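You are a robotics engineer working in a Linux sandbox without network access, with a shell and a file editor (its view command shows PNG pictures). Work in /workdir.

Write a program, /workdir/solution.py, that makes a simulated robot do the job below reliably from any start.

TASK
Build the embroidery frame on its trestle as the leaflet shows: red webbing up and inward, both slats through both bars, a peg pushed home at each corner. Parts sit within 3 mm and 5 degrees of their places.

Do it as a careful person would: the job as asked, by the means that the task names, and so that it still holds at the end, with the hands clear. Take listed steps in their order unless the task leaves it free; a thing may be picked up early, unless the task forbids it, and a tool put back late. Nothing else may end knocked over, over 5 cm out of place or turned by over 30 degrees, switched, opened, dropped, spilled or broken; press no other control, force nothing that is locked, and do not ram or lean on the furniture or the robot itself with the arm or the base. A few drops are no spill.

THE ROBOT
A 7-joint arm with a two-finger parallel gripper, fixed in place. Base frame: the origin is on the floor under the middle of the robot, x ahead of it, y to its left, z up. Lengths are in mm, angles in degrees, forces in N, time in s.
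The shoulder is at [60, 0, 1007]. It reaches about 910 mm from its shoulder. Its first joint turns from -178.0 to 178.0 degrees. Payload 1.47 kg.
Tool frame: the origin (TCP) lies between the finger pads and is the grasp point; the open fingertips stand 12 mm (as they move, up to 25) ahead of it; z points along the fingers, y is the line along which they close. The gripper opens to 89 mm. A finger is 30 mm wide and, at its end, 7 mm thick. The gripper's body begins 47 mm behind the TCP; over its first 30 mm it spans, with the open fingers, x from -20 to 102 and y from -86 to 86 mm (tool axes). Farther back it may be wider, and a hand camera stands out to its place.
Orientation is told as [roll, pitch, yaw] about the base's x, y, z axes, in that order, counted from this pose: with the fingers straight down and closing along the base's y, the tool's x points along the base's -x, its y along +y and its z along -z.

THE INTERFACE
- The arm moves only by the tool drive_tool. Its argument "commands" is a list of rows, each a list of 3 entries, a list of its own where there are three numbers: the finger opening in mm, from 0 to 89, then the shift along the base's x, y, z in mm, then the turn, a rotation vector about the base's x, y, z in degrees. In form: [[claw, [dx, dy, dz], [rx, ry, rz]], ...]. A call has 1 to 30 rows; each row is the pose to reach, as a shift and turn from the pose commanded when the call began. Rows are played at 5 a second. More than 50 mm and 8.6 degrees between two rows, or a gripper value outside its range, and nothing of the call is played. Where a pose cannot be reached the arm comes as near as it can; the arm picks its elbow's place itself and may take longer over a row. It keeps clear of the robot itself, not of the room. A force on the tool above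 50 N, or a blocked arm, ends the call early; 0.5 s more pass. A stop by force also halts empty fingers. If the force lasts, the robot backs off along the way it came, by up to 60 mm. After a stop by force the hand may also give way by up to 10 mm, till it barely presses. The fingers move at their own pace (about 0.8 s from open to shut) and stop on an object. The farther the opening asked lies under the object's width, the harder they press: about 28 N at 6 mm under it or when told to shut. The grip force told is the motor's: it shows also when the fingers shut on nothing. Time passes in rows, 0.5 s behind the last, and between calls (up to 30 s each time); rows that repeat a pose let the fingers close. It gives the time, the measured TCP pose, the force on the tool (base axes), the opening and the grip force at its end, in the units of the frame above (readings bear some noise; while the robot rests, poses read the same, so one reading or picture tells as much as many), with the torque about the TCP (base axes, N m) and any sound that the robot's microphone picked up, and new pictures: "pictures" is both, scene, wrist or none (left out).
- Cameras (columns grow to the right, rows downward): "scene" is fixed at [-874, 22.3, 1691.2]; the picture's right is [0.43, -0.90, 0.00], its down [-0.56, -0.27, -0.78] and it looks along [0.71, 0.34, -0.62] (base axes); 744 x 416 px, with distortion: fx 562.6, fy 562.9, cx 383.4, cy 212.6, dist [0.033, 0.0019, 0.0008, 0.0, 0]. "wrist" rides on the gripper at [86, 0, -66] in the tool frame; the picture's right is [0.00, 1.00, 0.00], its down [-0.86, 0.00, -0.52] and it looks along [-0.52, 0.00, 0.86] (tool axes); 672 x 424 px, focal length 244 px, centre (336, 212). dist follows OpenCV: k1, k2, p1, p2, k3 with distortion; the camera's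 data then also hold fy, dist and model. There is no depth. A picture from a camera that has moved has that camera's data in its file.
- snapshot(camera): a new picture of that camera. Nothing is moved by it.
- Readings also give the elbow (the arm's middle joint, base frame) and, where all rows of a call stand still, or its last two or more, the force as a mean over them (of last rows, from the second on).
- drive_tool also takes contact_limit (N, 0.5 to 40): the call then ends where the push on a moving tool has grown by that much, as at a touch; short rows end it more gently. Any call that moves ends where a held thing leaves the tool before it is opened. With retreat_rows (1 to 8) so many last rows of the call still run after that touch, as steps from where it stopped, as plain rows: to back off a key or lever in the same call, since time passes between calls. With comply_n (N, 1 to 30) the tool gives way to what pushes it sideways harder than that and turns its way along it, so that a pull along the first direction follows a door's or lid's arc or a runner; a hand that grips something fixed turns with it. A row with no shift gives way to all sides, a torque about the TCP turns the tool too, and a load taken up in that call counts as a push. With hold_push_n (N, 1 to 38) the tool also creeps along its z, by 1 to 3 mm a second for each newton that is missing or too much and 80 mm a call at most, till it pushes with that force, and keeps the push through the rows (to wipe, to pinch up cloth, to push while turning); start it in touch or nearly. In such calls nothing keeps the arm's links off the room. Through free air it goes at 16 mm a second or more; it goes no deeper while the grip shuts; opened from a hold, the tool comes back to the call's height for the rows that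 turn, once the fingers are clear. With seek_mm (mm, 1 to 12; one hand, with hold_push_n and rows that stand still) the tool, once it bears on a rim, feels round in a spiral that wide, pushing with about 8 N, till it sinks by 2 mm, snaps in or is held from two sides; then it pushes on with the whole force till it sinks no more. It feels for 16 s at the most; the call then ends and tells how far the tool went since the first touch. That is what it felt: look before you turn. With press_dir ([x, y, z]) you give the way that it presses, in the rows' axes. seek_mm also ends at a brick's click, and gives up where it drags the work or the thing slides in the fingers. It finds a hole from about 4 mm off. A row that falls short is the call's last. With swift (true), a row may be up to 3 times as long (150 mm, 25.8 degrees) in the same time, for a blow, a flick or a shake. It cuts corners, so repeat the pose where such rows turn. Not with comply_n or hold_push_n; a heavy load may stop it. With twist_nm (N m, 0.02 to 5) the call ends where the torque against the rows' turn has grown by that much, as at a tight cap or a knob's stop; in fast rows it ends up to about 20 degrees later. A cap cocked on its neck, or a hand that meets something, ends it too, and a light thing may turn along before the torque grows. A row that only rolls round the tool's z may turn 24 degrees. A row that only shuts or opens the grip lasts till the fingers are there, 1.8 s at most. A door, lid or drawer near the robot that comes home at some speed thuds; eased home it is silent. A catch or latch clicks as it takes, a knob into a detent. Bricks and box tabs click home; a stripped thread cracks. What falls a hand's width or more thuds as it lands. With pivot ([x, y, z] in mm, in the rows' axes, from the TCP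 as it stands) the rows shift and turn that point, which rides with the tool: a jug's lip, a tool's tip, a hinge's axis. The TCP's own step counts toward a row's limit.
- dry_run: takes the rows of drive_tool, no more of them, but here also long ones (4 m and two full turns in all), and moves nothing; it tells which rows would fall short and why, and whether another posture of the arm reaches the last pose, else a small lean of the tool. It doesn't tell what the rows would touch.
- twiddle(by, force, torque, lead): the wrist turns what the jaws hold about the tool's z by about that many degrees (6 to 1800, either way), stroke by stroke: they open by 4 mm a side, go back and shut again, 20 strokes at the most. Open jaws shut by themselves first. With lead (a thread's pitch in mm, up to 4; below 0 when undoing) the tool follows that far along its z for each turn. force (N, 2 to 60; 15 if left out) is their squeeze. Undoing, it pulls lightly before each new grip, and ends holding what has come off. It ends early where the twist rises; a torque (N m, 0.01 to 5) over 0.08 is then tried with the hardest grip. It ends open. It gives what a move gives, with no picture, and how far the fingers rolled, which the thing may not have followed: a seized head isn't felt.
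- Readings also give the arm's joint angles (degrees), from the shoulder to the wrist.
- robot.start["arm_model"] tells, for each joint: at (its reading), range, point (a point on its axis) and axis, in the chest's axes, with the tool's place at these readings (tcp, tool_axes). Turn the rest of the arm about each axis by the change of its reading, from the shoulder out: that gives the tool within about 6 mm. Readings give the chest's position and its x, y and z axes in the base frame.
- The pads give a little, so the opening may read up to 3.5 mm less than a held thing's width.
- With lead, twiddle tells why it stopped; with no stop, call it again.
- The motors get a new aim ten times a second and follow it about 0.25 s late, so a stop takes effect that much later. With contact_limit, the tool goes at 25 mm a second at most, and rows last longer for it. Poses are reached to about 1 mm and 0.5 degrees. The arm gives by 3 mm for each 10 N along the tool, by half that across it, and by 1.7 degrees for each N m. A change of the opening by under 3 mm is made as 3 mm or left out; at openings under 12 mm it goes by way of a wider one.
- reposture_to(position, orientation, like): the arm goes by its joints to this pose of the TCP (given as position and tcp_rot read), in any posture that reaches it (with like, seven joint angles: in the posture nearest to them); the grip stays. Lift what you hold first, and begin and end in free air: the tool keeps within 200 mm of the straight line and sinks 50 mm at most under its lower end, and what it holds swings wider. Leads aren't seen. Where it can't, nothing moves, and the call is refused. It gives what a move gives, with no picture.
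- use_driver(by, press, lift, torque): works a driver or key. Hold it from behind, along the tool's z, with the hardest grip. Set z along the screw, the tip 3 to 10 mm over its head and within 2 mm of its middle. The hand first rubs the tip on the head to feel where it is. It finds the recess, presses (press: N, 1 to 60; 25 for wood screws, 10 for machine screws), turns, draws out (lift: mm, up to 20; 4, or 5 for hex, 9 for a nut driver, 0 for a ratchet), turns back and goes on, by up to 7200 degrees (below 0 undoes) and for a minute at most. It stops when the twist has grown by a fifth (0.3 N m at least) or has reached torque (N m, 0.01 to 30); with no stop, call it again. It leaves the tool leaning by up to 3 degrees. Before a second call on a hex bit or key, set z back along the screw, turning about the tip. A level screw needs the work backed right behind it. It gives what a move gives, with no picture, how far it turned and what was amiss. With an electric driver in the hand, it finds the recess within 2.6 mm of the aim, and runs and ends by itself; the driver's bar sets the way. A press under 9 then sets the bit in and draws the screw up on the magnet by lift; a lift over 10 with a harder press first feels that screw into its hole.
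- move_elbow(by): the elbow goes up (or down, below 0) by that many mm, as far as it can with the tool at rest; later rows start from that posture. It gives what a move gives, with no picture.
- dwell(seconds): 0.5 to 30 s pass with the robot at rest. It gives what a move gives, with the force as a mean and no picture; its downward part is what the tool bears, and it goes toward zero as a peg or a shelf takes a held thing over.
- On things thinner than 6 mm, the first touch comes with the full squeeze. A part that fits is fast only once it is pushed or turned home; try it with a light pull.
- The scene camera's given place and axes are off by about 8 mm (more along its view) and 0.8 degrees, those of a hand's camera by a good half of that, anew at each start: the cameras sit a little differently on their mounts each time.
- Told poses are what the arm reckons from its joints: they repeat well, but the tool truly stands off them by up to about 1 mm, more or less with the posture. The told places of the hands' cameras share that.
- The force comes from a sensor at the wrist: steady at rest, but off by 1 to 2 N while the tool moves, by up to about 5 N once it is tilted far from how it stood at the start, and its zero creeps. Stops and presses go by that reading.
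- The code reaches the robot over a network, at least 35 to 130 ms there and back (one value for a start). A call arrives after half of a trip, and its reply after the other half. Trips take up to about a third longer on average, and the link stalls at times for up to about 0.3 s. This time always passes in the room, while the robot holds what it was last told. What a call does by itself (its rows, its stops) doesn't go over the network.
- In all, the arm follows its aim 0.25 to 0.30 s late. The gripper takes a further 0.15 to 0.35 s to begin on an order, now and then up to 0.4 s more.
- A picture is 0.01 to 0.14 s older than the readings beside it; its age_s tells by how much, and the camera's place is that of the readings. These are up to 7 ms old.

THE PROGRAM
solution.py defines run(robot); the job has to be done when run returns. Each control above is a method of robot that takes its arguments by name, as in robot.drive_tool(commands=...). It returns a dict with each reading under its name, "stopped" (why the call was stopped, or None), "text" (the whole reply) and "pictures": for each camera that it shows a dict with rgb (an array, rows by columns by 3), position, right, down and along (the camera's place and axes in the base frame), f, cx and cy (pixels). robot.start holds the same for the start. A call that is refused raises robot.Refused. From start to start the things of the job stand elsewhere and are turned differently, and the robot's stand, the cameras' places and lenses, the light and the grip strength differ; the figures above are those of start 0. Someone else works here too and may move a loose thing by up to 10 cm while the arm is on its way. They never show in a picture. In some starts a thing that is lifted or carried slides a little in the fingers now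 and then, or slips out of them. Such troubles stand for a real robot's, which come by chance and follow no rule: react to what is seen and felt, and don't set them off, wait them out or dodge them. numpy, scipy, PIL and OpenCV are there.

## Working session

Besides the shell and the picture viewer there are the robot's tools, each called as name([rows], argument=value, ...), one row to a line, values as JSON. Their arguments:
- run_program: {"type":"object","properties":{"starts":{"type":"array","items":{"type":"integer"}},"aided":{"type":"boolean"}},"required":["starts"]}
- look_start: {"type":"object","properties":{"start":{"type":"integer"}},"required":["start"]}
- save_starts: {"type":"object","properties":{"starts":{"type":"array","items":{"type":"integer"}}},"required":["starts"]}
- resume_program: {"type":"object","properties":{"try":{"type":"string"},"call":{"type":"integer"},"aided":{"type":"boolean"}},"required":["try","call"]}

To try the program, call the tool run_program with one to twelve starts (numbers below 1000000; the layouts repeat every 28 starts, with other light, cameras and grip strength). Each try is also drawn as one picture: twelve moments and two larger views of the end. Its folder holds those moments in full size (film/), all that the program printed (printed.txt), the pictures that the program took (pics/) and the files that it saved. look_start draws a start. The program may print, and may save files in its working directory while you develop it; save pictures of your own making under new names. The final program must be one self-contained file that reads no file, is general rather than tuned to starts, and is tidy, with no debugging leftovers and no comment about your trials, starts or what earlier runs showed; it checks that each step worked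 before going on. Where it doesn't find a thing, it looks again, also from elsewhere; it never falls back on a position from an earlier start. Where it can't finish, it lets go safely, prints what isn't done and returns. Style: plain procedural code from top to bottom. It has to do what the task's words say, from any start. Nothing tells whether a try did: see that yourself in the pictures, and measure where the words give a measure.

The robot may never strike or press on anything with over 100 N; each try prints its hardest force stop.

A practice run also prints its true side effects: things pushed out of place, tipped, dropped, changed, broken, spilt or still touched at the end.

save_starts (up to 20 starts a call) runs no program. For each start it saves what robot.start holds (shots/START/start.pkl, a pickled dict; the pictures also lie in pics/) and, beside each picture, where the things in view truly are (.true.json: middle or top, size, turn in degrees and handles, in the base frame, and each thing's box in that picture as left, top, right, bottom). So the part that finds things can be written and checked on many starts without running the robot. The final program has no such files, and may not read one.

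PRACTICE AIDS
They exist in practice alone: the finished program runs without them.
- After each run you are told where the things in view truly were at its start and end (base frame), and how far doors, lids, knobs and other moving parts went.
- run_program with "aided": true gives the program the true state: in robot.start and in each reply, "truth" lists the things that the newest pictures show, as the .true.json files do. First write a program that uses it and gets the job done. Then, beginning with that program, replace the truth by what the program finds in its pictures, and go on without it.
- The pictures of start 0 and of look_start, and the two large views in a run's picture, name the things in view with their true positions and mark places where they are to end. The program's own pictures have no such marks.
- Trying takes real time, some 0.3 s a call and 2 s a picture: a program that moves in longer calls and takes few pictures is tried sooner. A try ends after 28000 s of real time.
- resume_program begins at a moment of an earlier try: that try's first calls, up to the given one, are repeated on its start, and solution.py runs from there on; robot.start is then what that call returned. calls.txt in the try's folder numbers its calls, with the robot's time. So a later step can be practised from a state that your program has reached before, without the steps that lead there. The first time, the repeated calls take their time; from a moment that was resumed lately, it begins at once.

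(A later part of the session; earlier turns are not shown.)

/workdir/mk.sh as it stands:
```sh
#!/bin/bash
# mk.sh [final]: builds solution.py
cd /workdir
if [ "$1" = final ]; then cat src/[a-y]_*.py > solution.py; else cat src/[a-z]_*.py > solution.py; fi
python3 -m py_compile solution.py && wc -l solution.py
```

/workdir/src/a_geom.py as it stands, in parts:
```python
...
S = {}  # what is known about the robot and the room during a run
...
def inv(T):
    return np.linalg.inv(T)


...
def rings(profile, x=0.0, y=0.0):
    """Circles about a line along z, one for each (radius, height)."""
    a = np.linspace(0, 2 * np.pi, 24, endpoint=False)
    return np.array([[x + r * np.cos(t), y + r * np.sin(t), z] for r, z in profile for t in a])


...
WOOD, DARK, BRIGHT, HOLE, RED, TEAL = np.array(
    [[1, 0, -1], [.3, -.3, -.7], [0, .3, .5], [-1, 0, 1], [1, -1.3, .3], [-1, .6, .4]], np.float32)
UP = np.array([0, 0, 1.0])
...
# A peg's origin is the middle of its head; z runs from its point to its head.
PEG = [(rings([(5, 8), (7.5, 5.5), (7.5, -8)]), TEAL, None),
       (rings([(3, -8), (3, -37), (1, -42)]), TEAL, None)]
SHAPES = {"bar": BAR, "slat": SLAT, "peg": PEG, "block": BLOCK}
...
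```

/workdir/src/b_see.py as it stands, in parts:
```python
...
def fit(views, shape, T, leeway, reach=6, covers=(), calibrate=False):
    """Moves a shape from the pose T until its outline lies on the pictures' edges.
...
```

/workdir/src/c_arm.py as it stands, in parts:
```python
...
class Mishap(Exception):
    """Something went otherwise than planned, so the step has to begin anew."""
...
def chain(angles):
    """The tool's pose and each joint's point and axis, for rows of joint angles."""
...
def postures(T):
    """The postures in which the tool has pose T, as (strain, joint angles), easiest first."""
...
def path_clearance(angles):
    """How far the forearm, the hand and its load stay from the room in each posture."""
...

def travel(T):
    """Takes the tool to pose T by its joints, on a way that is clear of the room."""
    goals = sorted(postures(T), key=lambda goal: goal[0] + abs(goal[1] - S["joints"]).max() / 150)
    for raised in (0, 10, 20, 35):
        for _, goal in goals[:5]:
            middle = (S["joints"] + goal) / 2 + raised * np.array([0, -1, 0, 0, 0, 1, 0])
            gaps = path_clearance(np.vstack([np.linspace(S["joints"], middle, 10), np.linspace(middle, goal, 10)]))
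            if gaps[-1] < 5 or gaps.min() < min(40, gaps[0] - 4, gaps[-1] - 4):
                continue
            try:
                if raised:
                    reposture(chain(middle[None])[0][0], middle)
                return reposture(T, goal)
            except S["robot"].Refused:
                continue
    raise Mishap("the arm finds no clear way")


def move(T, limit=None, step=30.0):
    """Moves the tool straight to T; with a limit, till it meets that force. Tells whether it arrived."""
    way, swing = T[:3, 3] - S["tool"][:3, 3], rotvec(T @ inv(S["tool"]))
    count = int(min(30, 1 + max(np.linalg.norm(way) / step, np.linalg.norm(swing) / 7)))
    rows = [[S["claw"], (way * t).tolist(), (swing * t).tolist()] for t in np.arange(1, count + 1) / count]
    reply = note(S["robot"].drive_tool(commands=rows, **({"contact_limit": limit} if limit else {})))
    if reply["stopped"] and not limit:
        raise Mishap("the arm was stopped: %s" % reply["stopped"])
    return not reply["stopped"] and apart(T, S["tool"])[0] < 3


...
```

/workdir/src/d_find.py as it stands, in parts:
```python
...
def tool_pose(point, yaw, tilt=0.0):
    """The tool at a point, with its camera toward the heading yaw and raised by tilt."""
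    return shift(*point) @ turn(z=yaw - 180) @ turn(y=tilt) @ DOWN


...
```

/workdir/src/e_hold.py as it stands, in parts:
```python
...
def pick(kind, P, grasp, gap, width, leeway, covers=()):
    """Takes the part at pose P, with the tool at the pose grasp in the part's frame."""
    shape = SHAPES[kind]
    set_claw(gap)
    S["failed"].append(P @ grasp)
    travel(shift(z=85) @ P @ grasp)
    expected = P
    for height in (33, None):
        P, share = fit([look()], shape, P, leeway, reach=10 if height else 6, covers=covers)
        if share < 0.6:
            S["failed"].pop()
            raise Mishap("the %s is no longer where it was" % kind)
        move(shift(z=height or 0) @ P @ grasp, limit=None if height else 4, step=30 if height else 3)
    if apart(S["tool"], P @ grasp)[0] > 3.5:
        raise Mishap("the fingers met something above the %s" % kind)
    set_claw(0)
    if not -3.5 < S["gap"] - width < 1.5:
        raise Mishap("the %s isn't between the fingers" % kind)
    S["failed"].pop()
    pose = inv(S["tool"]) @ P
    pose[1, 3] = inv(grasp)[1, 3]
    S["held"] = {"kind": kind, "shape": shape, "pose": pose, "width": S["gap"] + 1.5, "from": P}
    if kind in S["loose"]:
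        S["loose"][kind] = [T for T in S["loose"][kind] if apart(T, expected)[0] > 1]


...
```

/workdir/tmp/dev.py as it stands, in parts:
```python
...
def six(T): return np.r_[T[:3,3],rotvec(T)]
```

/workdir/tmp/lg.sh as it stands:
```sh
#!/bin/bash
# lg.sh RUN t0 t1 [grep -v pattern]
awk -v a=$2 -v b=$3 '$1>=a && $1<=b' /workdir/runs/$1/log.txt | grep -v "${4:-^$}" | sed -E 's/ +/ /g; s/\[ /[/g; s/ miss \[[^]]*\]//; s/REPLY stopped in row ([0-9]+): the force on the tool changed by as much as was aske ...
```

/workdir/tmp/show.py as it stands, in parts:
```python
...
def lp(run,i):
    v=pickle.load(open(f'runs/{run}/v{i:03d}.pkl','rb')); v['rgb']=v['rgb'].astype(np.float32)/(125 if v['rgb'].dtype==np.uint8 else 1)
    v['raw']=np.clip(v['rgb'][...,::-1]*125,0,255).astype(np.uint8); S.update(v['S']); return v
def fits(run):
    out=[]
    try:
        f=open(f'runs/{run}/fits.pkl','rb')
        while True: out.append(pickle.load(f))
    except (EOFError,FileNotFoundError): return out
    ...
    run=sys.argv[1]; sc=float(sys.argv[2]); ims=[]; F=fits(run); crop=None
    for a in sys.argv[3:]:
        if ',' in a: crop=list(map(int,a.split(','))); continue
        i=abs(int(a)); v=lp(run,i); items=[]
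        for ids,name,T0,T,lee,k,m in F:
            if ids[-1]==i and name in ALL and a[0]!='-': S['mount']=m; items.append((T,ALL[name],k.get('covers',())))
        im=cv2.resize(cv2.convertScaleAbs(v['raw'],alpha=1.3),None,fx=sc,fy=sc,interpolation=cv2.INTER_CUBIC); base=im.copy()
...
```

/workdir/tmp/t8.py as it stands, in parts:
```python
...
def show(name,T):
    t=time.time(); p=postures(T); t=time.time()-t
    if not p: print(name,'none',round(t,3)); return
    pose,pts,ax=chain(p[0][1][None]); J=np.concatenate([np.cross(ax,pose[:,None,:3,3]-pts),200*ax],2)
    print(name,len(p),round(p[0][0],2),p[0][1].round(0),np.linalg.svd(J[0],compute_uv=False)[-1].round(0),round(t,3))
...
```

View /workdir/tmp/a.png

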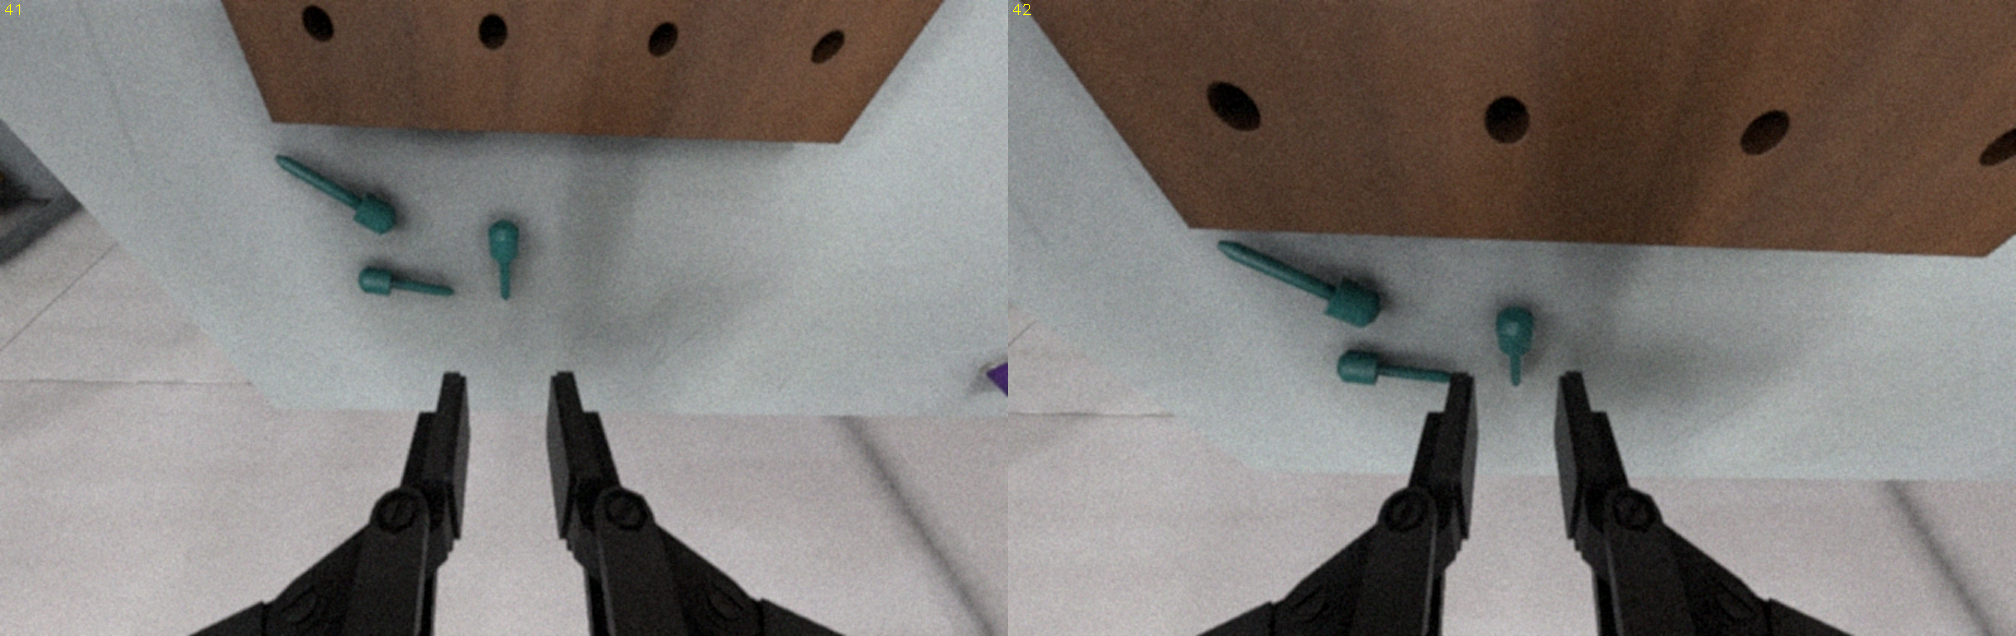

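```bash
cd /workdir && cat > tmp/p1.py <<'EOF'
__name__='x'
exec(open('/workdir/tmp/show.py').read())
run='010_start1'; F=fits(run)
v=lp(run,42)
for p in [(338,222),(338,245),(325,215),(300,250),(233,245)]: print(p, v['rgb'][p[1]-1:p[1]+2,p[0]-1:p[0]+2].mean((0,1)))
def peg(key,r=7.5,rs=3,prof=None):
    key=np.array(key,np.float32)
    return [(rings(prof or [(5,8),(r,5.5),(r,-8)]),key,None),(rings([(rs,-8),(rs,-37),(1,-42)]),key,None)]
for key in ([-1,.6,.4],[-2,1,.6],[-2,.8,.5],[-3,1.6,1],[-2,1.2,.8]):
  for prof,rs in (([(5,8),(7.5,5.5),(7.5,-8)],3),([(4,8),(7.3,4.5),(7.3,-8)],2.9)):
    out=[]
    for ids,name,T0,T,lee,k,m in F:
        if name=='peg':
            v=lp(run,ids[-1]); S['mount']=m
            T2,sh=fit([v],peg(key,rs=rs,prof=prof),T0,lee,**k)
            out.append('%d %.2f %s'%(ids[-1],sh,six(inv(S['frame'])@T2)[:2].round(1)))
    print(key,rs,' | '.join(out))
EOF
python3 tmp/p1.py; python3 tmp/show.py 010_start1 10 -42 42 205,150,360,270
```

```text
(338, 222) [0.33 0.52 0.52]
(338, 245) [0.25 0.44 0.43]
(325, 215) [0.34 0.45 0.45]
(300, 250) [0.15 0.16 0.15]
(233, 245) [0.35 0.54 0.54]
[-1, 0.6, 0.4] 3 41 0.73 [462.7 -15.9] | 42 0.54 [462.7 -16.1] | 45 0.68 [463.3 -15.7] | 48 0.58 [463.6 -15.4] | 51 0.69 [462.8 -16. ] | 52 0.45 [463.1 -15.8]
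[-1, 0.6, 0.4] 2.9 41 0.91 [462.9 -16.1] | 42 0.63 [463.2 -16.3] | 45 0.67 [463.6 -16. ] | 48 0.64 [463.3 -16.1] | 51 0.86 [462.9 -16.1] | 52 0.74 [463.3 -16.1]
[-2, 1, 0.6] 3 41 0.94 [463.2 -16.3] | 42 0.68 [462.9 -16.2] | 45 1.00 [464.1 -16.1] | 48 1.00 [463.8 -16.3] | 51 0.98 [464.1 -16.2] | 52 0.59 [464.1 -15.8]
[-2, 1, 0.6] 2.9 41 1.00 [462.8 -16.4] | 42 0.87 [463.3 -16.5] | 45 0.98 [463.2 -16.3] | 48 1.00 [463.  -16.6] | 51 1.00 [463.4 -16.3] | 52 0.80 [463.2 -16.3]
[-2, 0.8, 0.5] 3 41 0.96 [463.4 -16.3] | 42 0.70 [463.3 -16.4] | 45 1.00 [464.1 -16.1] | 48 1.00 [463.6 -16.4] | 51 1.00 [464.  -16.2] | 52 0.70 [464.1 -16. ]
[-2, 0.8, 0.5] 2.9 41 1.00 [462.7 -16.4] | 42 0.83 [463.1 -16.5] | 45 0.98 [463.2 -16.3] | 48 1.00 [462.9 -16.6] | 51 1.00 [463.3 -16.4] | 52 0.80 [463.2 -16.4]
[-3, 1.6, 1] 3 41 0.92 [463.3 -16.3] | 42 0.72 [463.  -16.3] | 45 0.98 [464.2 -16. ] | 48 0.94 [464.  -16.3] | 51 0.96 [464.2 -16.2] | 52 0.68 [464.2 -15.9]
[-3, 1.6, 1] 2.9 41 0.98 [462.7 -16.4] | 42 0.94 [463.3 -16.5] | 45 1.00 [463.2 -16.3] | 48 1.00 [463.  -16.6] | 51 1.00 [463.5 -16.3] | 52 0.87 [463.2 -16.3]
[-2, 1.2, 0.8] 3 41 0.87 [462.8 -16. ] | 42 0.68 [462.7 -16.2] | 45 0.90 [464.1 -15.9] | 48 0.65 [464.2 -15.8] | 51 0.83 [463.8 -16. ] | 52 0.60 [463.1 -15.8]
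[-2, 1.2, 0.8] 2.9 41 0.96 [462.8 -16.3] | 42 0.75 [463.4 -16.4] | 45 0.96 [463.4 -16.2] | 48 0.93 [463.1 -16.6] | 51 0.96 [463.4 -16.2] | 52 0.87 [463.3 -16.2]
```

View /workdir/tmp/a.png

```text
read_image /workdir/tmp/a.png failed: ret.returncode=1, ret.stderr=b'convert: the picture is 6720x8480 pixels; each side may be at most 4096\n'
```

```bash
cd /workdir && python3 - <<'EOF'
import re
s=open('src/a_geom.py').read()
s=s.replace("[1, -1.3, .3], [-1, .6, .4]]","[1, -1.3, .3], [-2.4, 1.2, .75]]")
s=s.replace("""PEG = [(rings([(5, 8), (7.5, 5.5), (7.5, -8)]), TEAL, None),
       (rings([(3, -8), (3, -37), (1, -42)]), TEAL, None)]""","""PEG = [(rings([(4, 8), (7.3, 4.5), (7.3, -8)]), TEAL, None),
       (rings([(2.9, -8), (2.9, -37), (1, -42)]), TEAL, None)]""")
open('src/a_geom.py','w').write(s)
s=open('tmp/show.py').read()
s=s.replace("""    for a in sys.argv[3:]:
        if ',' in a: crop=list(map(int,a.split(','))); continue
""","""    for a in sys.argv[3:]:
        if ',' in a: crop=list(map(int,a.split(',')))
    for a in sys.argv[3:]:
        if ',' in a: continue
""")
open('tmp/show.py','w').write(s)
EOF
python3 tmp/show.py 010_start1 6 -42 42 205,150,360,270
```

```text
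(no output)
```

View /workdir/tmp/a.png

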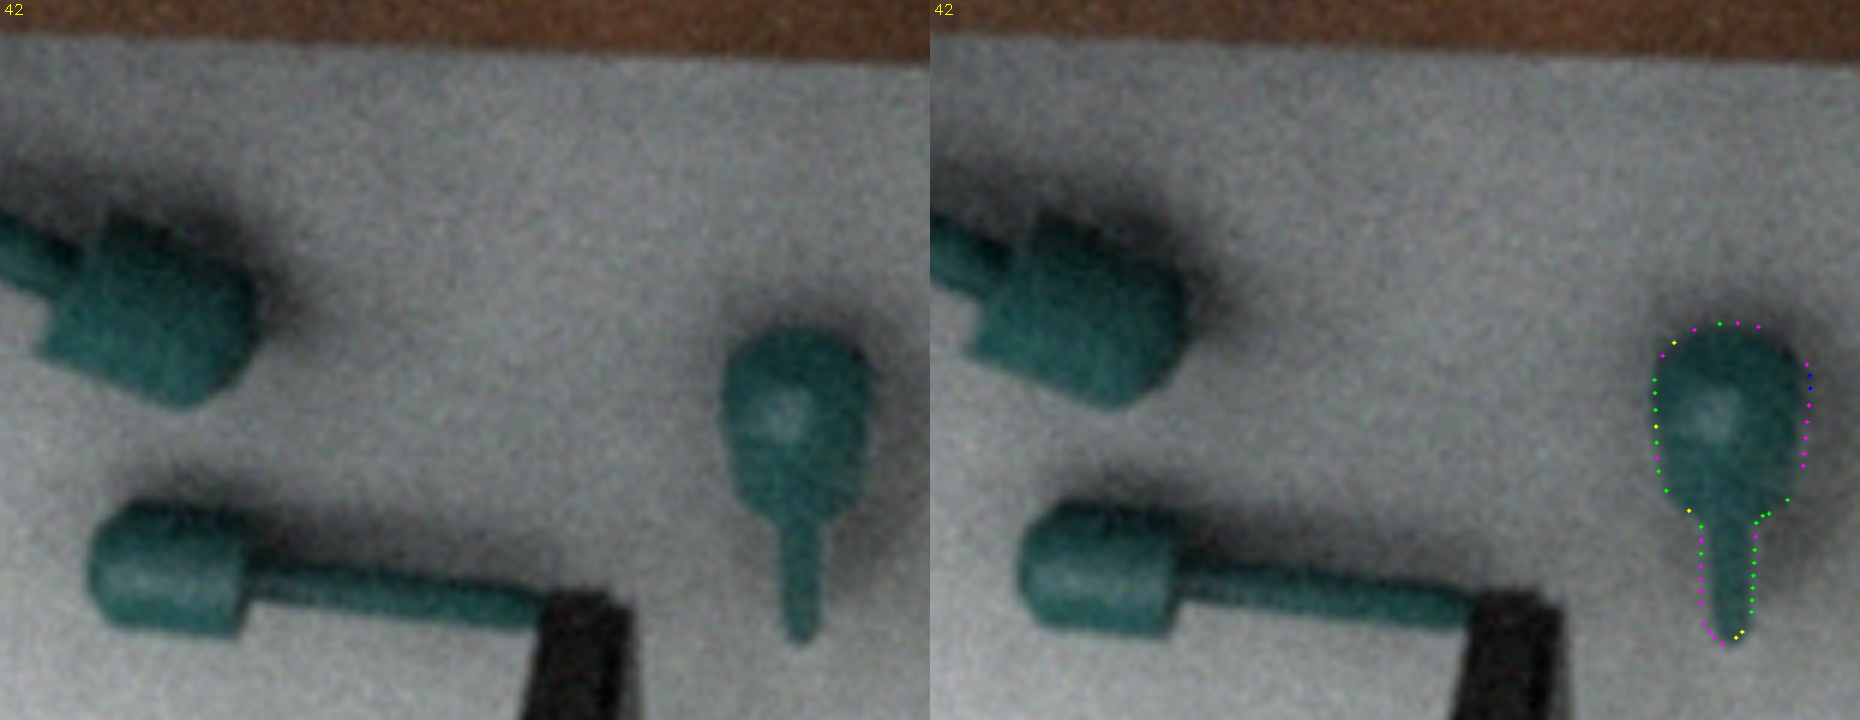

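```bash
cd /workdir && sed -i 's/if share < 0.6:\n            S\["failed"\]/X/' src/e_hold.py && python3 - <<'EOF'
s=open('/workdir/src/e_hold.py').read()
s=s.replace("        if share < 0.6:\n            S[\"failed\"].pop()","        if share < 0.55:\n            S[\"failed\"].pop()")
open('/workdir/src/e_hold.py','w').write(s)
EOF
./mk.sh
```

```text
1255 solution.py
```

run_program(starts=[1], aided=true)

```text
start 1: the program ran to its end; ended at 148 s after 98 calls; force stops 0; side effects: none; picture: runs/011_start1/film.png
truly, at the start (base frame, mm): frame bar middle [283.0, 521.0, 755.0], turned -2.0 degrees; frame slat middle [-234.0, 493.0, 755.0], turned 75.0 degrees; frame bar middle [381.0, 534.0, 755.0], turned -171.0 degrees; frame slat middle [-172.0, 477.0, 755.0], turned 75.0 degrees; corner peg middle [542.0, 399.0, 747.0], turned 143.0 degrees; corner peg middle [596.0, 419.0, 747.0], turned -11.0 degrees; corner peg middle [580.0, 470.0, 747.0], turned -86.0 degrees; corner peg middle [382.0, 752.0, 747.0], turned 32.0 degrees; corner peg block middle [480.0, 486.0, 755.0], turned 0.0 degrees
truly, at the end (base frame, mm): frame bar middle [-5.0, 486.0, 789.0], turned 0.0 degrees; frame slat middle [-234.0, 493.0, 755.0], turned 75.0 degrees; frame bar middle [205.0, 486.0, 789.0], turned 180.0 degrees; frame slat middle [-32.0, 387.0, 787.0], turned 180.0 degrees; corner peg middle [542.0, 399.0, 747.0], turned 143.0 degrees; corner peg middle [596.0, 419.0, 747.0], turned -11.0 degrees; slat rest middle [-203.0, 485.0, 746.0], turned -15.0 degrees; leaflet middle [-16.0, 771.0, 873.0], turned 2.0 degrees
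Not done: near slat, far slat, near left peg, near right peg, far left peg, far right peg
calls 99 looks 24 cpu 9 ['39 the bar is no longer where it was', '140 the arm finds no clear way', '144 the arm finds no clear way', '146 the arm finds no clear way']
```

```bash
cd /workdir; tmp/lg.sh 011_start1 30 45; echo ...; tmp/lg.sh 011_start1 118 150
```

```text
 30 claw 89 88.7 F [0.1 0.1 0.4]
 30 easiest 0.00 of 15
 32 reposture [29.81 -130.11 378.48] [76 -46 0 142 9 55 -18] like off 1.0
 32 look 7 tool [29.71 -130.21 378.08 24.4 24.31 -87.67] gap 88.7
 32 find_parts ('block',) [[381, 0, 15, 0, 0, 0]]
 32 find_pegs () [[291, 252, 8, 87, 25, 25], [493, -83, 8, 90, -9, -9], [466, -16, 8, 71, -67, -67], [452, -75, 8, 36, 105, 105]]
 32 find_parts ('bar',) [[286, 48, 14, 0, 0, -170], [179, 36, 14, 0, 0, -2]]
 32 easiest 0.01 of 240
 35 claw 54 53.9 F [0.4 0.6 1.3]
 37 reposture [183.55 35.76 125.09] [65 25 2 101 -1 54 -20] like off 1.0
 38 look 8 tool [183.35 35.67 125.59 -0.08 -0.13 -92.3 ] gap 53.9
 38 fit bar [8] share 0.96 [178.22 35.55 14.2 0.03 0.07 -2.25] moved [-0.62 -0.16 0.22 0.06 0.02 0.07]
 39 move True [182.98 35.74 73.68] [0.24 0.36 -0.21] F [0.2 0.5 0.3] [65 29 2 104 -2 47 -20]
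 39 look 9 tool [182.78 35.64 73.68 -0.08 -0.13 -92.3 ] gap 53.9
 39 fit bar [9] share 0.26 [174.32 38.99 14.31 0.04 0.09 -2.01] moved [-4.04 3.29 0.1 0.01 0.02 0.24]
 39 MISHAP the bar is no longer where it was
 41 claw 63.9 63.9 F [0.1 -0.1 0.1]
 42 move True [182.54 34.88 149.28] [0.3 -0.2 -0.8] F [0.4 0.1 -0.1] [64 23 3 100 -1 57 -20]
 43 claw 89 88.7 F [0.1 0.4 -0.1]
 43 easiest 0.00 of 15
 45 reposture [29.61 -130.61 378.68] [75 -46 0 142 9 55 -18] like off 2.0
...
 118 claw 0 23.9 F [0.5 0.4 0.9]
 119 move True [-268.95 1.05 126.85] [0.7 -0.4 -0.1] F [0. 0.1 -0.1] [89 22 28 109 -13 52 48]
 122 reposture [-299.95 -99.65 133.88] [55 19 72 125 -24 52 -39] like off 0.0
 123 look 23 tool [-300.15 -99.45 133.98 -0.03 -0.23 -0.2 ] gap 23.9
 123 fit slat [23] share 0.82 [-290.57 -99.42 112.35 0.24 -0.24 -0.05] moved [-0.62 0.07 -0.41 0.08 -0.27 -0.08]
 124 move True [-296.01 -101.28 69.78] [-0.52 -1.34 0.11] F [0. 0.4 0. ] [64 27 61 127 -33 44 -33]
 125 move True [-294.71 -98.98 69.48] [0.75 0.78 -0.2 ] F [0.3 0.1 0.1] [64 27 61 127 -33 45 -33]
 126 look 24 tool [-294.71 -98.98 69.58 -0.73 0.07 -0.2 ] gap 23.9
 126 fit slat [24] share 0.88 [-285.01 -99.63 48.08 -0.29 0.04 -0.09] moved [0.24 -0.41 0.17 0.16 -0.02 -0.03]
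 126 fit trestle [24] share 0.81 [0.79 0.21 0.35 0. 0. -0.1 ] moved [0.79 0.21 0.35 0. 0. -0.1 ]
 126 move True [-290.51 -98.78 70.68] [-0.41 -0.04 0.82] F [0.3 0.4 0.3] [63 26 61 128 -33 44 -33]
 127 move True [-290.61 -98.68 69.38] [-0.48 0.29 -0.31] F [0.2 0.4 0.3] [63 26 61 128 -34 44 -33]
 130 move True limit 6 [-269.81 -98.98 69. ] [0.32 -0.26 -0.39] F [0.2 0.2 1. ] [59 24 62 131 -32 42 -36]
 137 move True limit 6 [-142.01 -99.38 69.17] [0.12 -0.16 0.18] F [0.4 0.1 0.4] [27 15 76 142 -24 37 -57]
 138 claw 34 34.1 F [0.2 0.4 0.4]
 139 move True [-141.86 -98.23 154.97] [0.2 1.1 0.8] F [0.8 0.1 0.6] [-4 21 112 137 -24 53 -56]
 140 claw 34 34.1 F [0.4 0.3 0.1]
 140 MISHAP the arm finds no clear way
 141 claw 44.1 44.0 F [0.2 0.1 0.3]
 142 move True [-141.66 -98.33 154.67] [0. 0. 0.] F [0.2 0.3 0.4] [-4 21 112 137 -24 54 -56]
 144 claw 89 88.7 F [0.5 0.1 0.4]
 144 easiest 0.00 of 15
 144 MISHAP the arm finds no clear way
 145 claw 89 88.7 F [0.5 0.2 0.4]
 146 move True [-141.76 -98.73 154.47] [0. -0. -0.1] F [0.3 0.1 0.5] [-4 21 112 137 -24 54 -56]
 146 claw 89 88.7 F [0.5 0.1 0.4]
 146 easiest 0.00 of 15
 146 MISHAP the arm finds no clear way
 147 claw 89 88.7 F [0.6 0.1 0.5]
 148 move True [-141.76 -98.73 154.47] [0. 0. 0.] F [0.4 0. 0.5] [-4 21 112 137 -24 54 -56]
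```

```bash
cd /workdir && tail -12 runs/011_start1/calls.txt | cut -c1-260; cat > tmp/p2.py <<'EOF'
__name__='x'
exec(open('/workdir/tmp/show.py').read())
run='011_start1'; F=fits(run)
v=lp(run,24)
S['held']=None; S['joints']=np.array([-4,21,112,137,-24,54,-56.]); S['gap']=34; S['tool']=chain(S['joints'][None])[0][0]
print(six(inv(S['frame'])@S['tool']))
T=S['frame']@tool_pose((-67,-100,48+85+16),180)
goals = sorted(postures(T), key=lambda goal: goal[0] + abs(goal[1] - S["joints"]).max() / 150)
for st,goal in goals:
    print(st,goal)
    for raised in (0,10,20,35):
        middle = (S["joints"] + goal) / 2 + raised * np.array([0, -1, 0, 0, 0, 1, 0])
        print('   ',path_clearance(np.vstack([np.linspace(S["joints"], middle, 10), np.linspace(middle, goal, 10)])).round(0))
EOF
python3 tmp/p2.py
```

```text
87 137.1 s drive_tool
88 138.3 s drive_tool
89 139.4 s drive_tool
90 140.2 s drive_tool
91 141.4 s drive_tool
92 142.2 s drive_tool
93 143.8 s drive_tool
94 144.8 s drive_tool
95 145.6 s drive_tool
96 146.4 s drive_tool
97 147.4 s drive_tool
98 148.2 s drive_tool
[-146.27 -101.79  154.8     0.28 -179.95    0.61]
0.00014235999044693955 [ 94.73  -9.56  -0.71 141.04  -0.12  48.48 -85.89]
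    [ 68.  48.  31.  17.   5.  -4. -11. -16. -17. -11. -11.  -4.   2.   8.  12.  16.  27.  39.  50.  62.]
    [68. 46. 27. 13.  3. -2.  3. 15. 27. 37. 37. 36. 35. 33. 34. 39. 45. 51. 56. 62.]
    [68. 43. 23. 10.  6. 23. 40. 47. 55. 71. 71. 80. 71. 62. 61. 62. 62. 62. 62. 62.]
    [68. 38. 18. 18. 41. 32. 42. 62. 68. 61. 61. 66. 71. 77. 87. 95. 88. 80. 71. 62.]
0.22212034613691517 [ 65.46 -10.83  28.15 140.96   6.81  48.78 -91.31]
    [68. 52. 38. 26. 16.  8.  1. -4. -6. -7. -7. -5. -2.  3. 10. 17. 26. 37. 49. 62.]
    [68. 49. 33. 20. 10.  5.  2. 10. 20. 30. 30. 29. 27. 26. 28. 33. 39. 46. 54. 62.]
    [68. 46. 27. 15.  9. 19. 34. 42. 44. 52. 52. 61. 62. 55. 48. 49. 52. 55. 59. 62.]
    [68. 41. 21. 15. 40. 28. 29. 40. 57. 58. 58. 61. 65. 71. 82. 74. 71. 69. 66. 62.]
0.11308372409290153 [114.37 -10.17 -20.09 141.    -4.6   48.62 -82.39]
    [ 68.  46.  27.  11.  -2. -12. -19. -19. -11.  -4.  -4.   3.  10.  16.  16.  22.  33.  43.  53.  62.]
    [68. 43. 24.  8. -1. -5.  8. 21. 31. 43. 43. 44. 42. 37. 42. 47. 51. 56. 59. 62.]
    [68. 41. 19.  7.  9. 26. 46. 51. 65. 85. 85. 85. 76. 73. 72. 71. 70. 68. 65. 62.]
    [68. 36. 16. 20. 40. 36. 52. 76. 72. 63. 63. 68. 74. 80. 89. 99. 96. 85. 74. 62.]
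0.3044714184659489 [127.44 -11.38 -32.95 140.93  -8.15  48.91 -79.61]
    [ 68.  44.  24.   8.  -6. -16. -22. -13.  -6.   3.   3.  11.  17.  16.  18.  29.  40.  49.  57.  62.]
    [68. 42. 21.  5. -4. -1. 13. 25. 38. 48. 48. 44. 41. 45. 50. 54. 58. 60. 62. 62.]
    [68. 39. 17.  5. 12. 31. 47. 54. 72. 91. 91. 95. 88. 83. 81. 79. 76. 72. 67. 62.]
    [ 68.  35.  15.  22.  40.  39.  59.  80.  75.  64.  64.  70.  76.  83.  91. 101. 101.  88.  75.  62.]
1.0203368184775645 [ 41.48 -15.32  51.49 140.63  15.68  50.09 -98.24]
    [68. 54. 42. 33. 24. 17. 11.  7.  4.  3.  3.  4.  6. 10. 15. 21. 29. 38. 50. 62.]
    [68. 51. 37. 25. 15.  9.  6.  6. 16. 25. 25. 23. 22. 21. 23. 29. 35. 43. 52. 62.]
    [68. 48. 31. 18. 11. 17. 29. 37. 35. 35. 35. 46. 53. 48. 41. 38. 42. 48. 55. 62.]
    [68. 43. 23. 14. 37. 24. 18. 23. 32. 49. 49. 50. 56. 63. 74. 60. 54. 56. 59. 62.]
2.5424486907088046 [  33.07  -18.77   59.41  140.32   20.81   51.36 -102.25]
    [68. 55. 43. 34. 26. 19. 13.  9.  7.  6.  6.  6.  8. 12. 17. 22. 30. 39. 50. 62.]
    [68. 52. 38. 26. 16. 10.  6.  6. 15. 23. 23. 22. 21. 19. 22. 28. 34. 42. 51. 62.]
    [68. 48. 31. 19. 11. 16. 28. 35. 31. 30. 30. 41. 49. 44. 39. 33. 39. 45. 53. 62.]
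    [68. 43. 24. 14. 36. 22. 14. 17. 31. 46. 46. 38. 45. 54. 66. 56. 47. 50. 56. 62.]
2.056929141347882 [ 48.43  28.09  60.4  109.46 151.52 -59.08 121.21]
    [ 68.  80. 100. 135. 156. 166. 185. 183. 170. 150. 150. 132. 119. 113. 104. 104.  89.  77.  65.  62.]
    [ 68.  76.  89. 119. 142. 152. 176. 177. 180. 168. 168. 156. 145. 137. 128. 120. 105.  86.  68.  62.]
    [ 68.  71.  79. 102. 125. 137. 166. 169. 174. 158. 158. 161. 167. 160. 139. 136. 114.  95.  71.  62.]
    [ 68.  65.  66.  78.  99. 117. 147. 146. 160. 151. 151. 149. 154. 163. 132. 141. 128. 107.  74.  62.]
4.392416115784187 [ 67.61  20.09  33.13 108.06 166.88 -55.58 106.61]
    [ 68.  76.  93. 121. 136. 141. 151. 149. 144. 136. 136. 122. 103.  82.  82.  76.  72.  68.  63.  62.]
    [ 68.  71.  81. 107. 125. 134. 151. 155. 163. 160. 160. 143. 127. 118. 113. 107.  98.  84.  70.  62.]
    [ 68.  67.  72.  92. 110. 126. 149. 160. 174. 159. 159. 159. 166. 154. 136. 123. 119. 100.  76.  62.]
    [ 68.  61.  60.  71.  91. 111. 143. 162. 159. 140. 140. 139. 143. 163. 126. 140. 142. 118.  82.  62.]
5.293028695482478 [ 115.54   19.19  -26.9   107.91 -169.53  -55.26   83.94]
    [ 68.  66.  66.  68.  71.  73.  75.  77.  85.  94.  94. 101.  98.  93.  81.  62.  46.  29.  42.  62.]
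    [ 68.  64.  63.  65.  72.  81.  92. 104. 117. 128. 128. 122. 110. 100.  90.  77.  51.  43.  48.  62.]
    [ 68.  61.  58.  61.  72.  90. 113. 140. 136. 133. 133. 133. 129. 122. 118. 100.  76.  59.  54.  62.]
    [ 68.  57.  52.  61.  82. 116. 134. 126. 117. 106. 106. 111. 117. 115. 109. 108. 111.  85.  63.  62.]
```

```bash
cd /workdir && python3 - <<'EOF'
s=open('src/c_arm.py').read()
a=s.index('def travel(T):'); b=s.index('def move(T')
s=s[:a]+'''def lifted(q, height):
    """Postures near the rows of q that have the tool at this height at least."""
    for _ in range(6):
        pose, points, axes = chain(q)
        slope = np.cross(axes, pose[:, None, :3, 3] - points)[..., 2]
        q = q + np.degrees(slope * (np.maximum(0, height - pose[:, 2, 3]) / (slope ** 2).sum(1))[:, None])
    return np.clip(q, *(S["arm"]["range"] + [5, -5]).T)


def travel(T):
    """Takes the tool to pose T by its joints, on a way that is clear of the room."""
    goals = sorted(postures(T), key=lambda goal: goal[0] + abs(goal[1] - S["joints"]).max() / 150)
    level = (S["tool"][2, 3] + T[2, 3]) / 2
    for legs, raised in ((1, 0), (2, 30), (2, 100), (3, 60), (4, 120), (4, 220)):
        for _, goal in goals[:5]:
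            stops = np.linspace(S["joints"], goal, legs + 1)
            stops[1:-1] = lifted(stops, level + raised)[1:-1]
            gaps = path_clearance(np.linspace(stops[:-1], stops[1:], 4 + 16 // legs, axis=1).reshape(-1, 7))
            if gaps[-1] < 5 or gaps.min() < min(35, gaps[0] - 4, gaps[-1] - 4):
                continue
            try:
                for stop in stops[1:-1]:
                    reposture(chain(stop[None])[0][0], stop)
                return reposture(T, goal)
            except S["robot"].Refused:
                continue
    raise Mishap("the arm finds no clear way")


'''+s[b:]
open('src/c_arm.py','w').write(s)
EOF
cat >> tmp/p2.py <<'EOF'
print('---')
def reposture(T,like): print('go',six(inv(S['frame'])@T),like)
t=time.time(); travel(T); print(time.time()-t)
EOF
python3 tmp/p2.py | sed -n '/---/,$p'; ./mk.sh
```

```text
---
go [-107.19  -15.65  206.93   -1.2   167.98   13.99] [ 45.36  -4.31  56.98 125.56 -12.38  50.45 -70.95]
go [ -67. -100.  149.   -0.  180.    0.] [ 94.73  -9.56  -0.71 141.04  -0.12  48.48 -85.89]
0.09588027000427246
1266 solution.py
```

run_program(starts=[1], aided=true)

```text
start 1: the program ran to its end; ended at 487 s after 285 calls; force stops 0; side effects: none; picture: runs/012_start1/film.png
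truly, at the start (base frame, mm): frame bar middle [283.0, 521.0, 755.0], turned -2.0 degrees; frame slat middle [-234.0, 493.0, 755.0], turned 75.0 degrees; frame bar middle [381.0, 534.0, 755.0], turned -171.0 degrees; frame slat middle [-172.0, 477.0, 755.0], turned 75.0 degrees; corner peg middle [542.0, 399.0, 747.0], turned 143.0 degrees; corner peg middle [596.0, 419.0, 747.0], turned -11.0 degrees; corner peg middle [580.0, 470.0, 747.0], turned -86.0 degrees; corner peg middle [382.0, 752.0, 747.0], turned 32.0 degrees; corner peg block middle [480.0, 486.0, 755.0], turned 0.0 degrees
truly, at the end (base frame, mm): frame bar middle [-5.0, 487.0, 789.0], turned 0.0 degrees; frame slat middle [100.0, 587.0, 787.0], turned 180.0 degrees; frame bar middle [205.0, 486.0, 789.0], turned 180.0 degrees; frame slat middle [100.0, 387.0, 787.0], turned -180.0 degrees; corner peg middle [210.0, 387.0, 793.0], turned -135.0 degrees; corner peg middle [-10.0, 586.0, 793.0], turned -108.0 degrees; corner peg middle [-10.0, 387.0, 793.0], turned -14.0 degrees; slat rest middle [-203.0, 485.0, 746.0], turned -14.0 degrees; leaflet middle [-16.0, 771.0, 873.0], turned 2.0 degrees
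calls 286 looks 73 cpu 18 None
```

View /workdir/runs/012_start1/film.png

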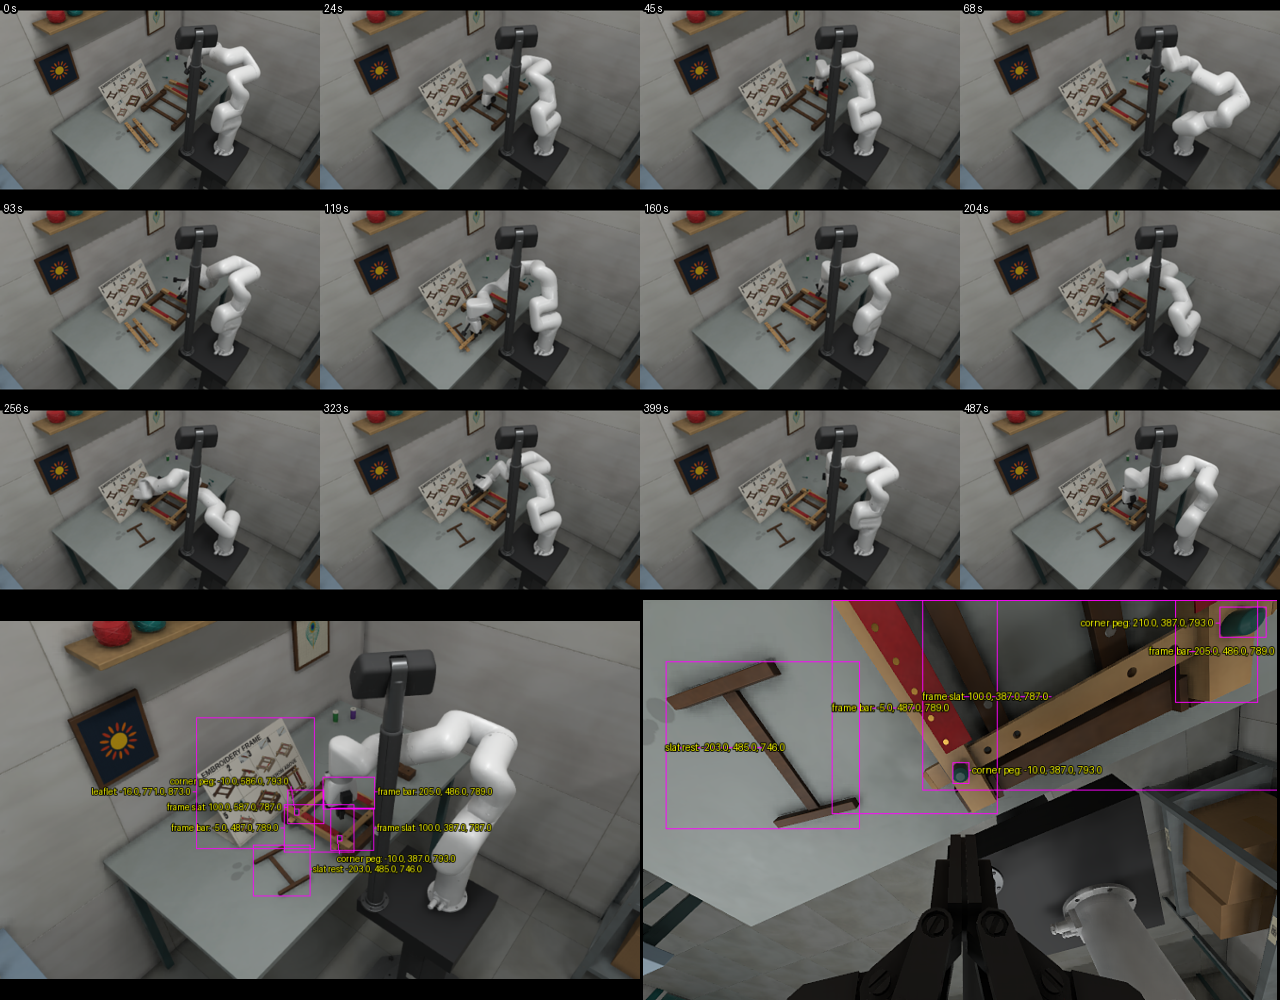

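```bash
cd /workdir; tmp/lg.sh 012_start1 222 290 'easiest'; cat runs/012_start1/printed.txt
```

```text
 223 claw 89 88.7 F [0.5 0.7 0.2]
 226 reposture [328.68 -99.34 278.26] [45 -2 -6 119 32 48 -70] like off 5.0
 227 look 39 tool [329.58 -100.04 278.16 24.04 24.34 -87.49] gap 88.7
 227 find_parts ('block',) [[380, 0, 15, 0, 0, 0]]
 227 find_pegs () [[493, -82, 8, 90, -9, -9], [464, -16, 8, 71, -66, -66], [451, -74, 8, 35, 106, 106], [289, 252, 8, 80, 49, 49]]
 231 reposture [424.95 -24.48 96.47] [74 35 -29 107 -11 17 49] like off 1.0
 232 look 40 tool [425.05 -24.98 96.27 44.79 4.91 -161.35] gap 88.7
 232 fit block [40] share 0.67 [379.97 0.5 14.91 -0.02 0. 0.03] moved [-0.32 0.32 0.22 0. 0. 0.03]
 232 find_pegs () [[463, -16, 8, 71, -66, -66], [452, -73, 8, 35, 106, 106], [493, -83, 8, 90, -9, -9]]
 233 claw 27 26.4 F [0.2 0.8 1.8]
 237 reposture [461.03 -16.33 112.88] [52 40 -8 84 -11 43 -130] like off 4.0
 238 look 41 tool [461.13 -16.53 112.88 0.66 -18.21 3.66] gap 26.4
 238 fit peg [41] share 1.00 [463.61 -16.75 7.67 71.09 -66.37 -66.35] moved [0.53 -0.01 -0.41 0.01 0.04 0. ]
 239 move True [462.05 -16.55 62.28] [0.35 0.31 0.77] F [0.3 0.6 1.9] [51 45 -7 85 -12 38 -129]
 240 look 42 tool [461.85 -16.85 62.18 0.44 -17.82 4.21] gap 26.4
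 240 fit peg [42] share 0.94 [463.57 -16.38 7.65 70.68 -66.75 -66.9 ] moved [-0.37 -0.02 0.02 -0.15 -0.65 -0. ]
 243 move True limit 4 [461.66 -16.26 28.58] [-0.07 0.22 0.09] F [0.2 1. 1.4] [52 48 -9 84 -10 35 -128]
 244 claw 0 14.9 F [-0.2 0.9 1.6]
 246 move True [461.43 -16.13 118.28] [-0.2 0.1 -0.6] F [0. 0.7 0.9] [52 40 -7 83 -11 45 -130]
 250 reposture [283.38 81.96 170.08] [77 40 -7 77 -37 68 0] like off 1.0
 253 reposture [89.26 103.71 157.09] [104 49 -6 77 -60 92 129] like off 0.0
 254 look 43 tool [88.56 103.8 156.99 -100.76 8.87 139.16] gap 14.9
 254 fit peg [43] share 1.00 [110.02 100.06 154.74 0.44 -0.25 79.99] moved [0.01 -0.56 -0.26 0.06 -0.6 0. ]
 255 move True [88.87 103.39 116.29] [0.33 -0.37 0.1 ] F [-1.3 1.7 1.8] [104 54 -6 76 -60 90 132]
 255 look 44 tool [88.87 103.39 115.99 -101.19 9.11 139.02] gap 14.9
 255 fit peg [44] share 0.86 [110.22 99.69 113.73 0.05 -0.54 80.02] moved [0.02 0.12 -0.12 -0.15 -0.15 -0. ]
 255 fit bar [44] share 0.94 [110.58 -0.12 48.19 0. -0.04 -179.98] moved [-0.58 0.12 0.19 0.02 0. 0.02]
 256 move True [89.68 104.19 110.69] [0.48 0.57 0.18] F [-0.7 1.1 1.8] [103 54 -6 76 -60 90 131]
 257 move True [88.88 103.49 110.69] [-0.39 -0.05 0.14] F [-0.6 0.9 1.9] [104 54 -6 76 -60 90 132]
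 261 move True limit 10 [88.99 103.28 87.99] [0.1 -0.2 -0.7] F [-0.7 1.2 1.9] [103 57 -6 75 -59 89 133]
 263 claw 27 26.7 F [-0.6 1. 2.1]
 264 move True [56.37 108.55 111.48] [0.11 -0.59 0.52] F [-0.4 1.1 1.8] [106 56 -5 71 -58 93 131]
 265 move True [55.85 108.47 171.18] [-0.5 -0.1 -0.3] F [-0.7 1.3 1.8] [106 51 -6 72 -58 96 127]
 266 claw 0 0.0 F [-0.6 1.2 2. ]
 272 reposture [110.56 100.14 172.7 ] [73 29 4 87 -2 64 -133] like off 3.0
 273 move True [109.87 99.93 147.6 ] [-0.11 -0.1 0.3 ] F [0.6 0.9 0.3] [73 30 4 89 -2 61 -133]
 274 look 45 tool [109.67 99.73 147. -0.03 -0.02 29.77] gap 0.0
 274 fit other [45] share 1.00 [110.28 100.06 69.76 -0.04 -0.1 -0. ] moved [0.28 0.06 -0.24 -0.04 -0.1 -0. ]
 274 fit other [45] share 0.96 [109.64 99.67 71.44 0. -0.04 0. ] moved [-0.36 -0.33 -4.56 0. -0.04 0. ]
 274 fit other [45] share 0.54 [109.94 99.93 81.12 -0.01 -0.01 -0. ] moved [-0.06 -0.07 -0.88 -0.01 -0.01 -0. ]
 274 fit other [45] share 0.29 [110.01 99.86 87.69 -0.01 0. -0. ] moved [0.01 -0.14 -0.31 -0.01 0. -0. ]
 274 fit other [45] share 0.32 [109.97 99.96 93.77 0. 0. 0. ] moved [-0.03 -0.04 -0.23 0. 0. 0. ]
 275 move True [109.88 100.61 106.9 ] [-0.11 0.6 -0.15] F [0.1 0.8 0.3] [72 33 4 92 -3 55 -133]
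 278 move False limit 32 [109.98 100.71 101.8 ] [-0.01 0.71 13.5 ] F [-1.9 -8.4 21.5] [72 33 5 92 -3 54 -132]
 280 move False [109.57 98.62 133.2 ] [-0.4 -1.4 -14.1] F [0.2 0.7 0.2] [71 31 5 90 -3 60 -132]
 280 look 46 tool [109.57 99.02 133.7 -0.45 0.39 29.78] gap 0.0
 280 fit other [46] share 1.00 [110.34 99.95 69.84 0.06 -0.04 -0. ] moved [0.34 -0.05 -0.16 0.06 -0.04 -0. ]
 280 fit other [46] share 1.00 [109.71 99.6 71.27 0.04 -0.02 -0. ] moved [-0.29 -0.4 -4.73 0.04 -0.02 -0. ]
 280 fit other [46] share 0.70 [110.14 99.74 81.5 -0.02 -0.02 -0. ] moved [0.14 -0.26 -0.5 -0.02 -0.02 -0. ]
 280 fit other [46] share 0.44 [110.01 99.8 87.45 -0.03 -0. -0. ] moved [0.01 -0.2 -0.55 -0.03 -0. -0. ]
 280 fit other [46] share 0.00 [110. 100. 94. -0. -0. -0.] moved [0. 0. 0. -0. -0. -0.]
 281 move True [109.76 98.54 182.8 ] [0.2 -0.5 -0.9] F [0.3 0.9 0.2] [73 28 4 86 -2 66 -133]
 283 claw 89 88.7 F [0.5 0.5 0.5]
 285 reposture [329.78 -100.94 278.46] [42 -3 -4 119 33 48 -70] like off 3.0
 286 look 47 tool [330.38 -100.44 278.36 24.22 24.33 -87.59] gap 88.7
 286 find_parts ('block',) [[380, 0, 15, 0, 0, 0]]
 286 find_pegs () [[493, -83, 8, 90, -8, -8], [452, -75, 8, 36, 106, 106], [290, 254, 8, 82, 43, 43]]
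 288 reposture [476.77 -119.42 96.02] [-1 34 36 113 2 15 -44] like off 0.0
 289 look 48 tool [477.07 -119.61 95.92 30.19 20.28 -109.62] gap 88.7
 289 fit block [48] share 0.69 [380. 0.88 14.79 -0.03 0.04 -0.06] moved [-0.18 1.03 0.28 0.02 -0. -0.09]
 289 find_pegs () [[493, -83, 8, 90, -8, -8], [451, -73, 8, 35, 106, 106]]
calls 286 looks 73 cpu 18 None
```

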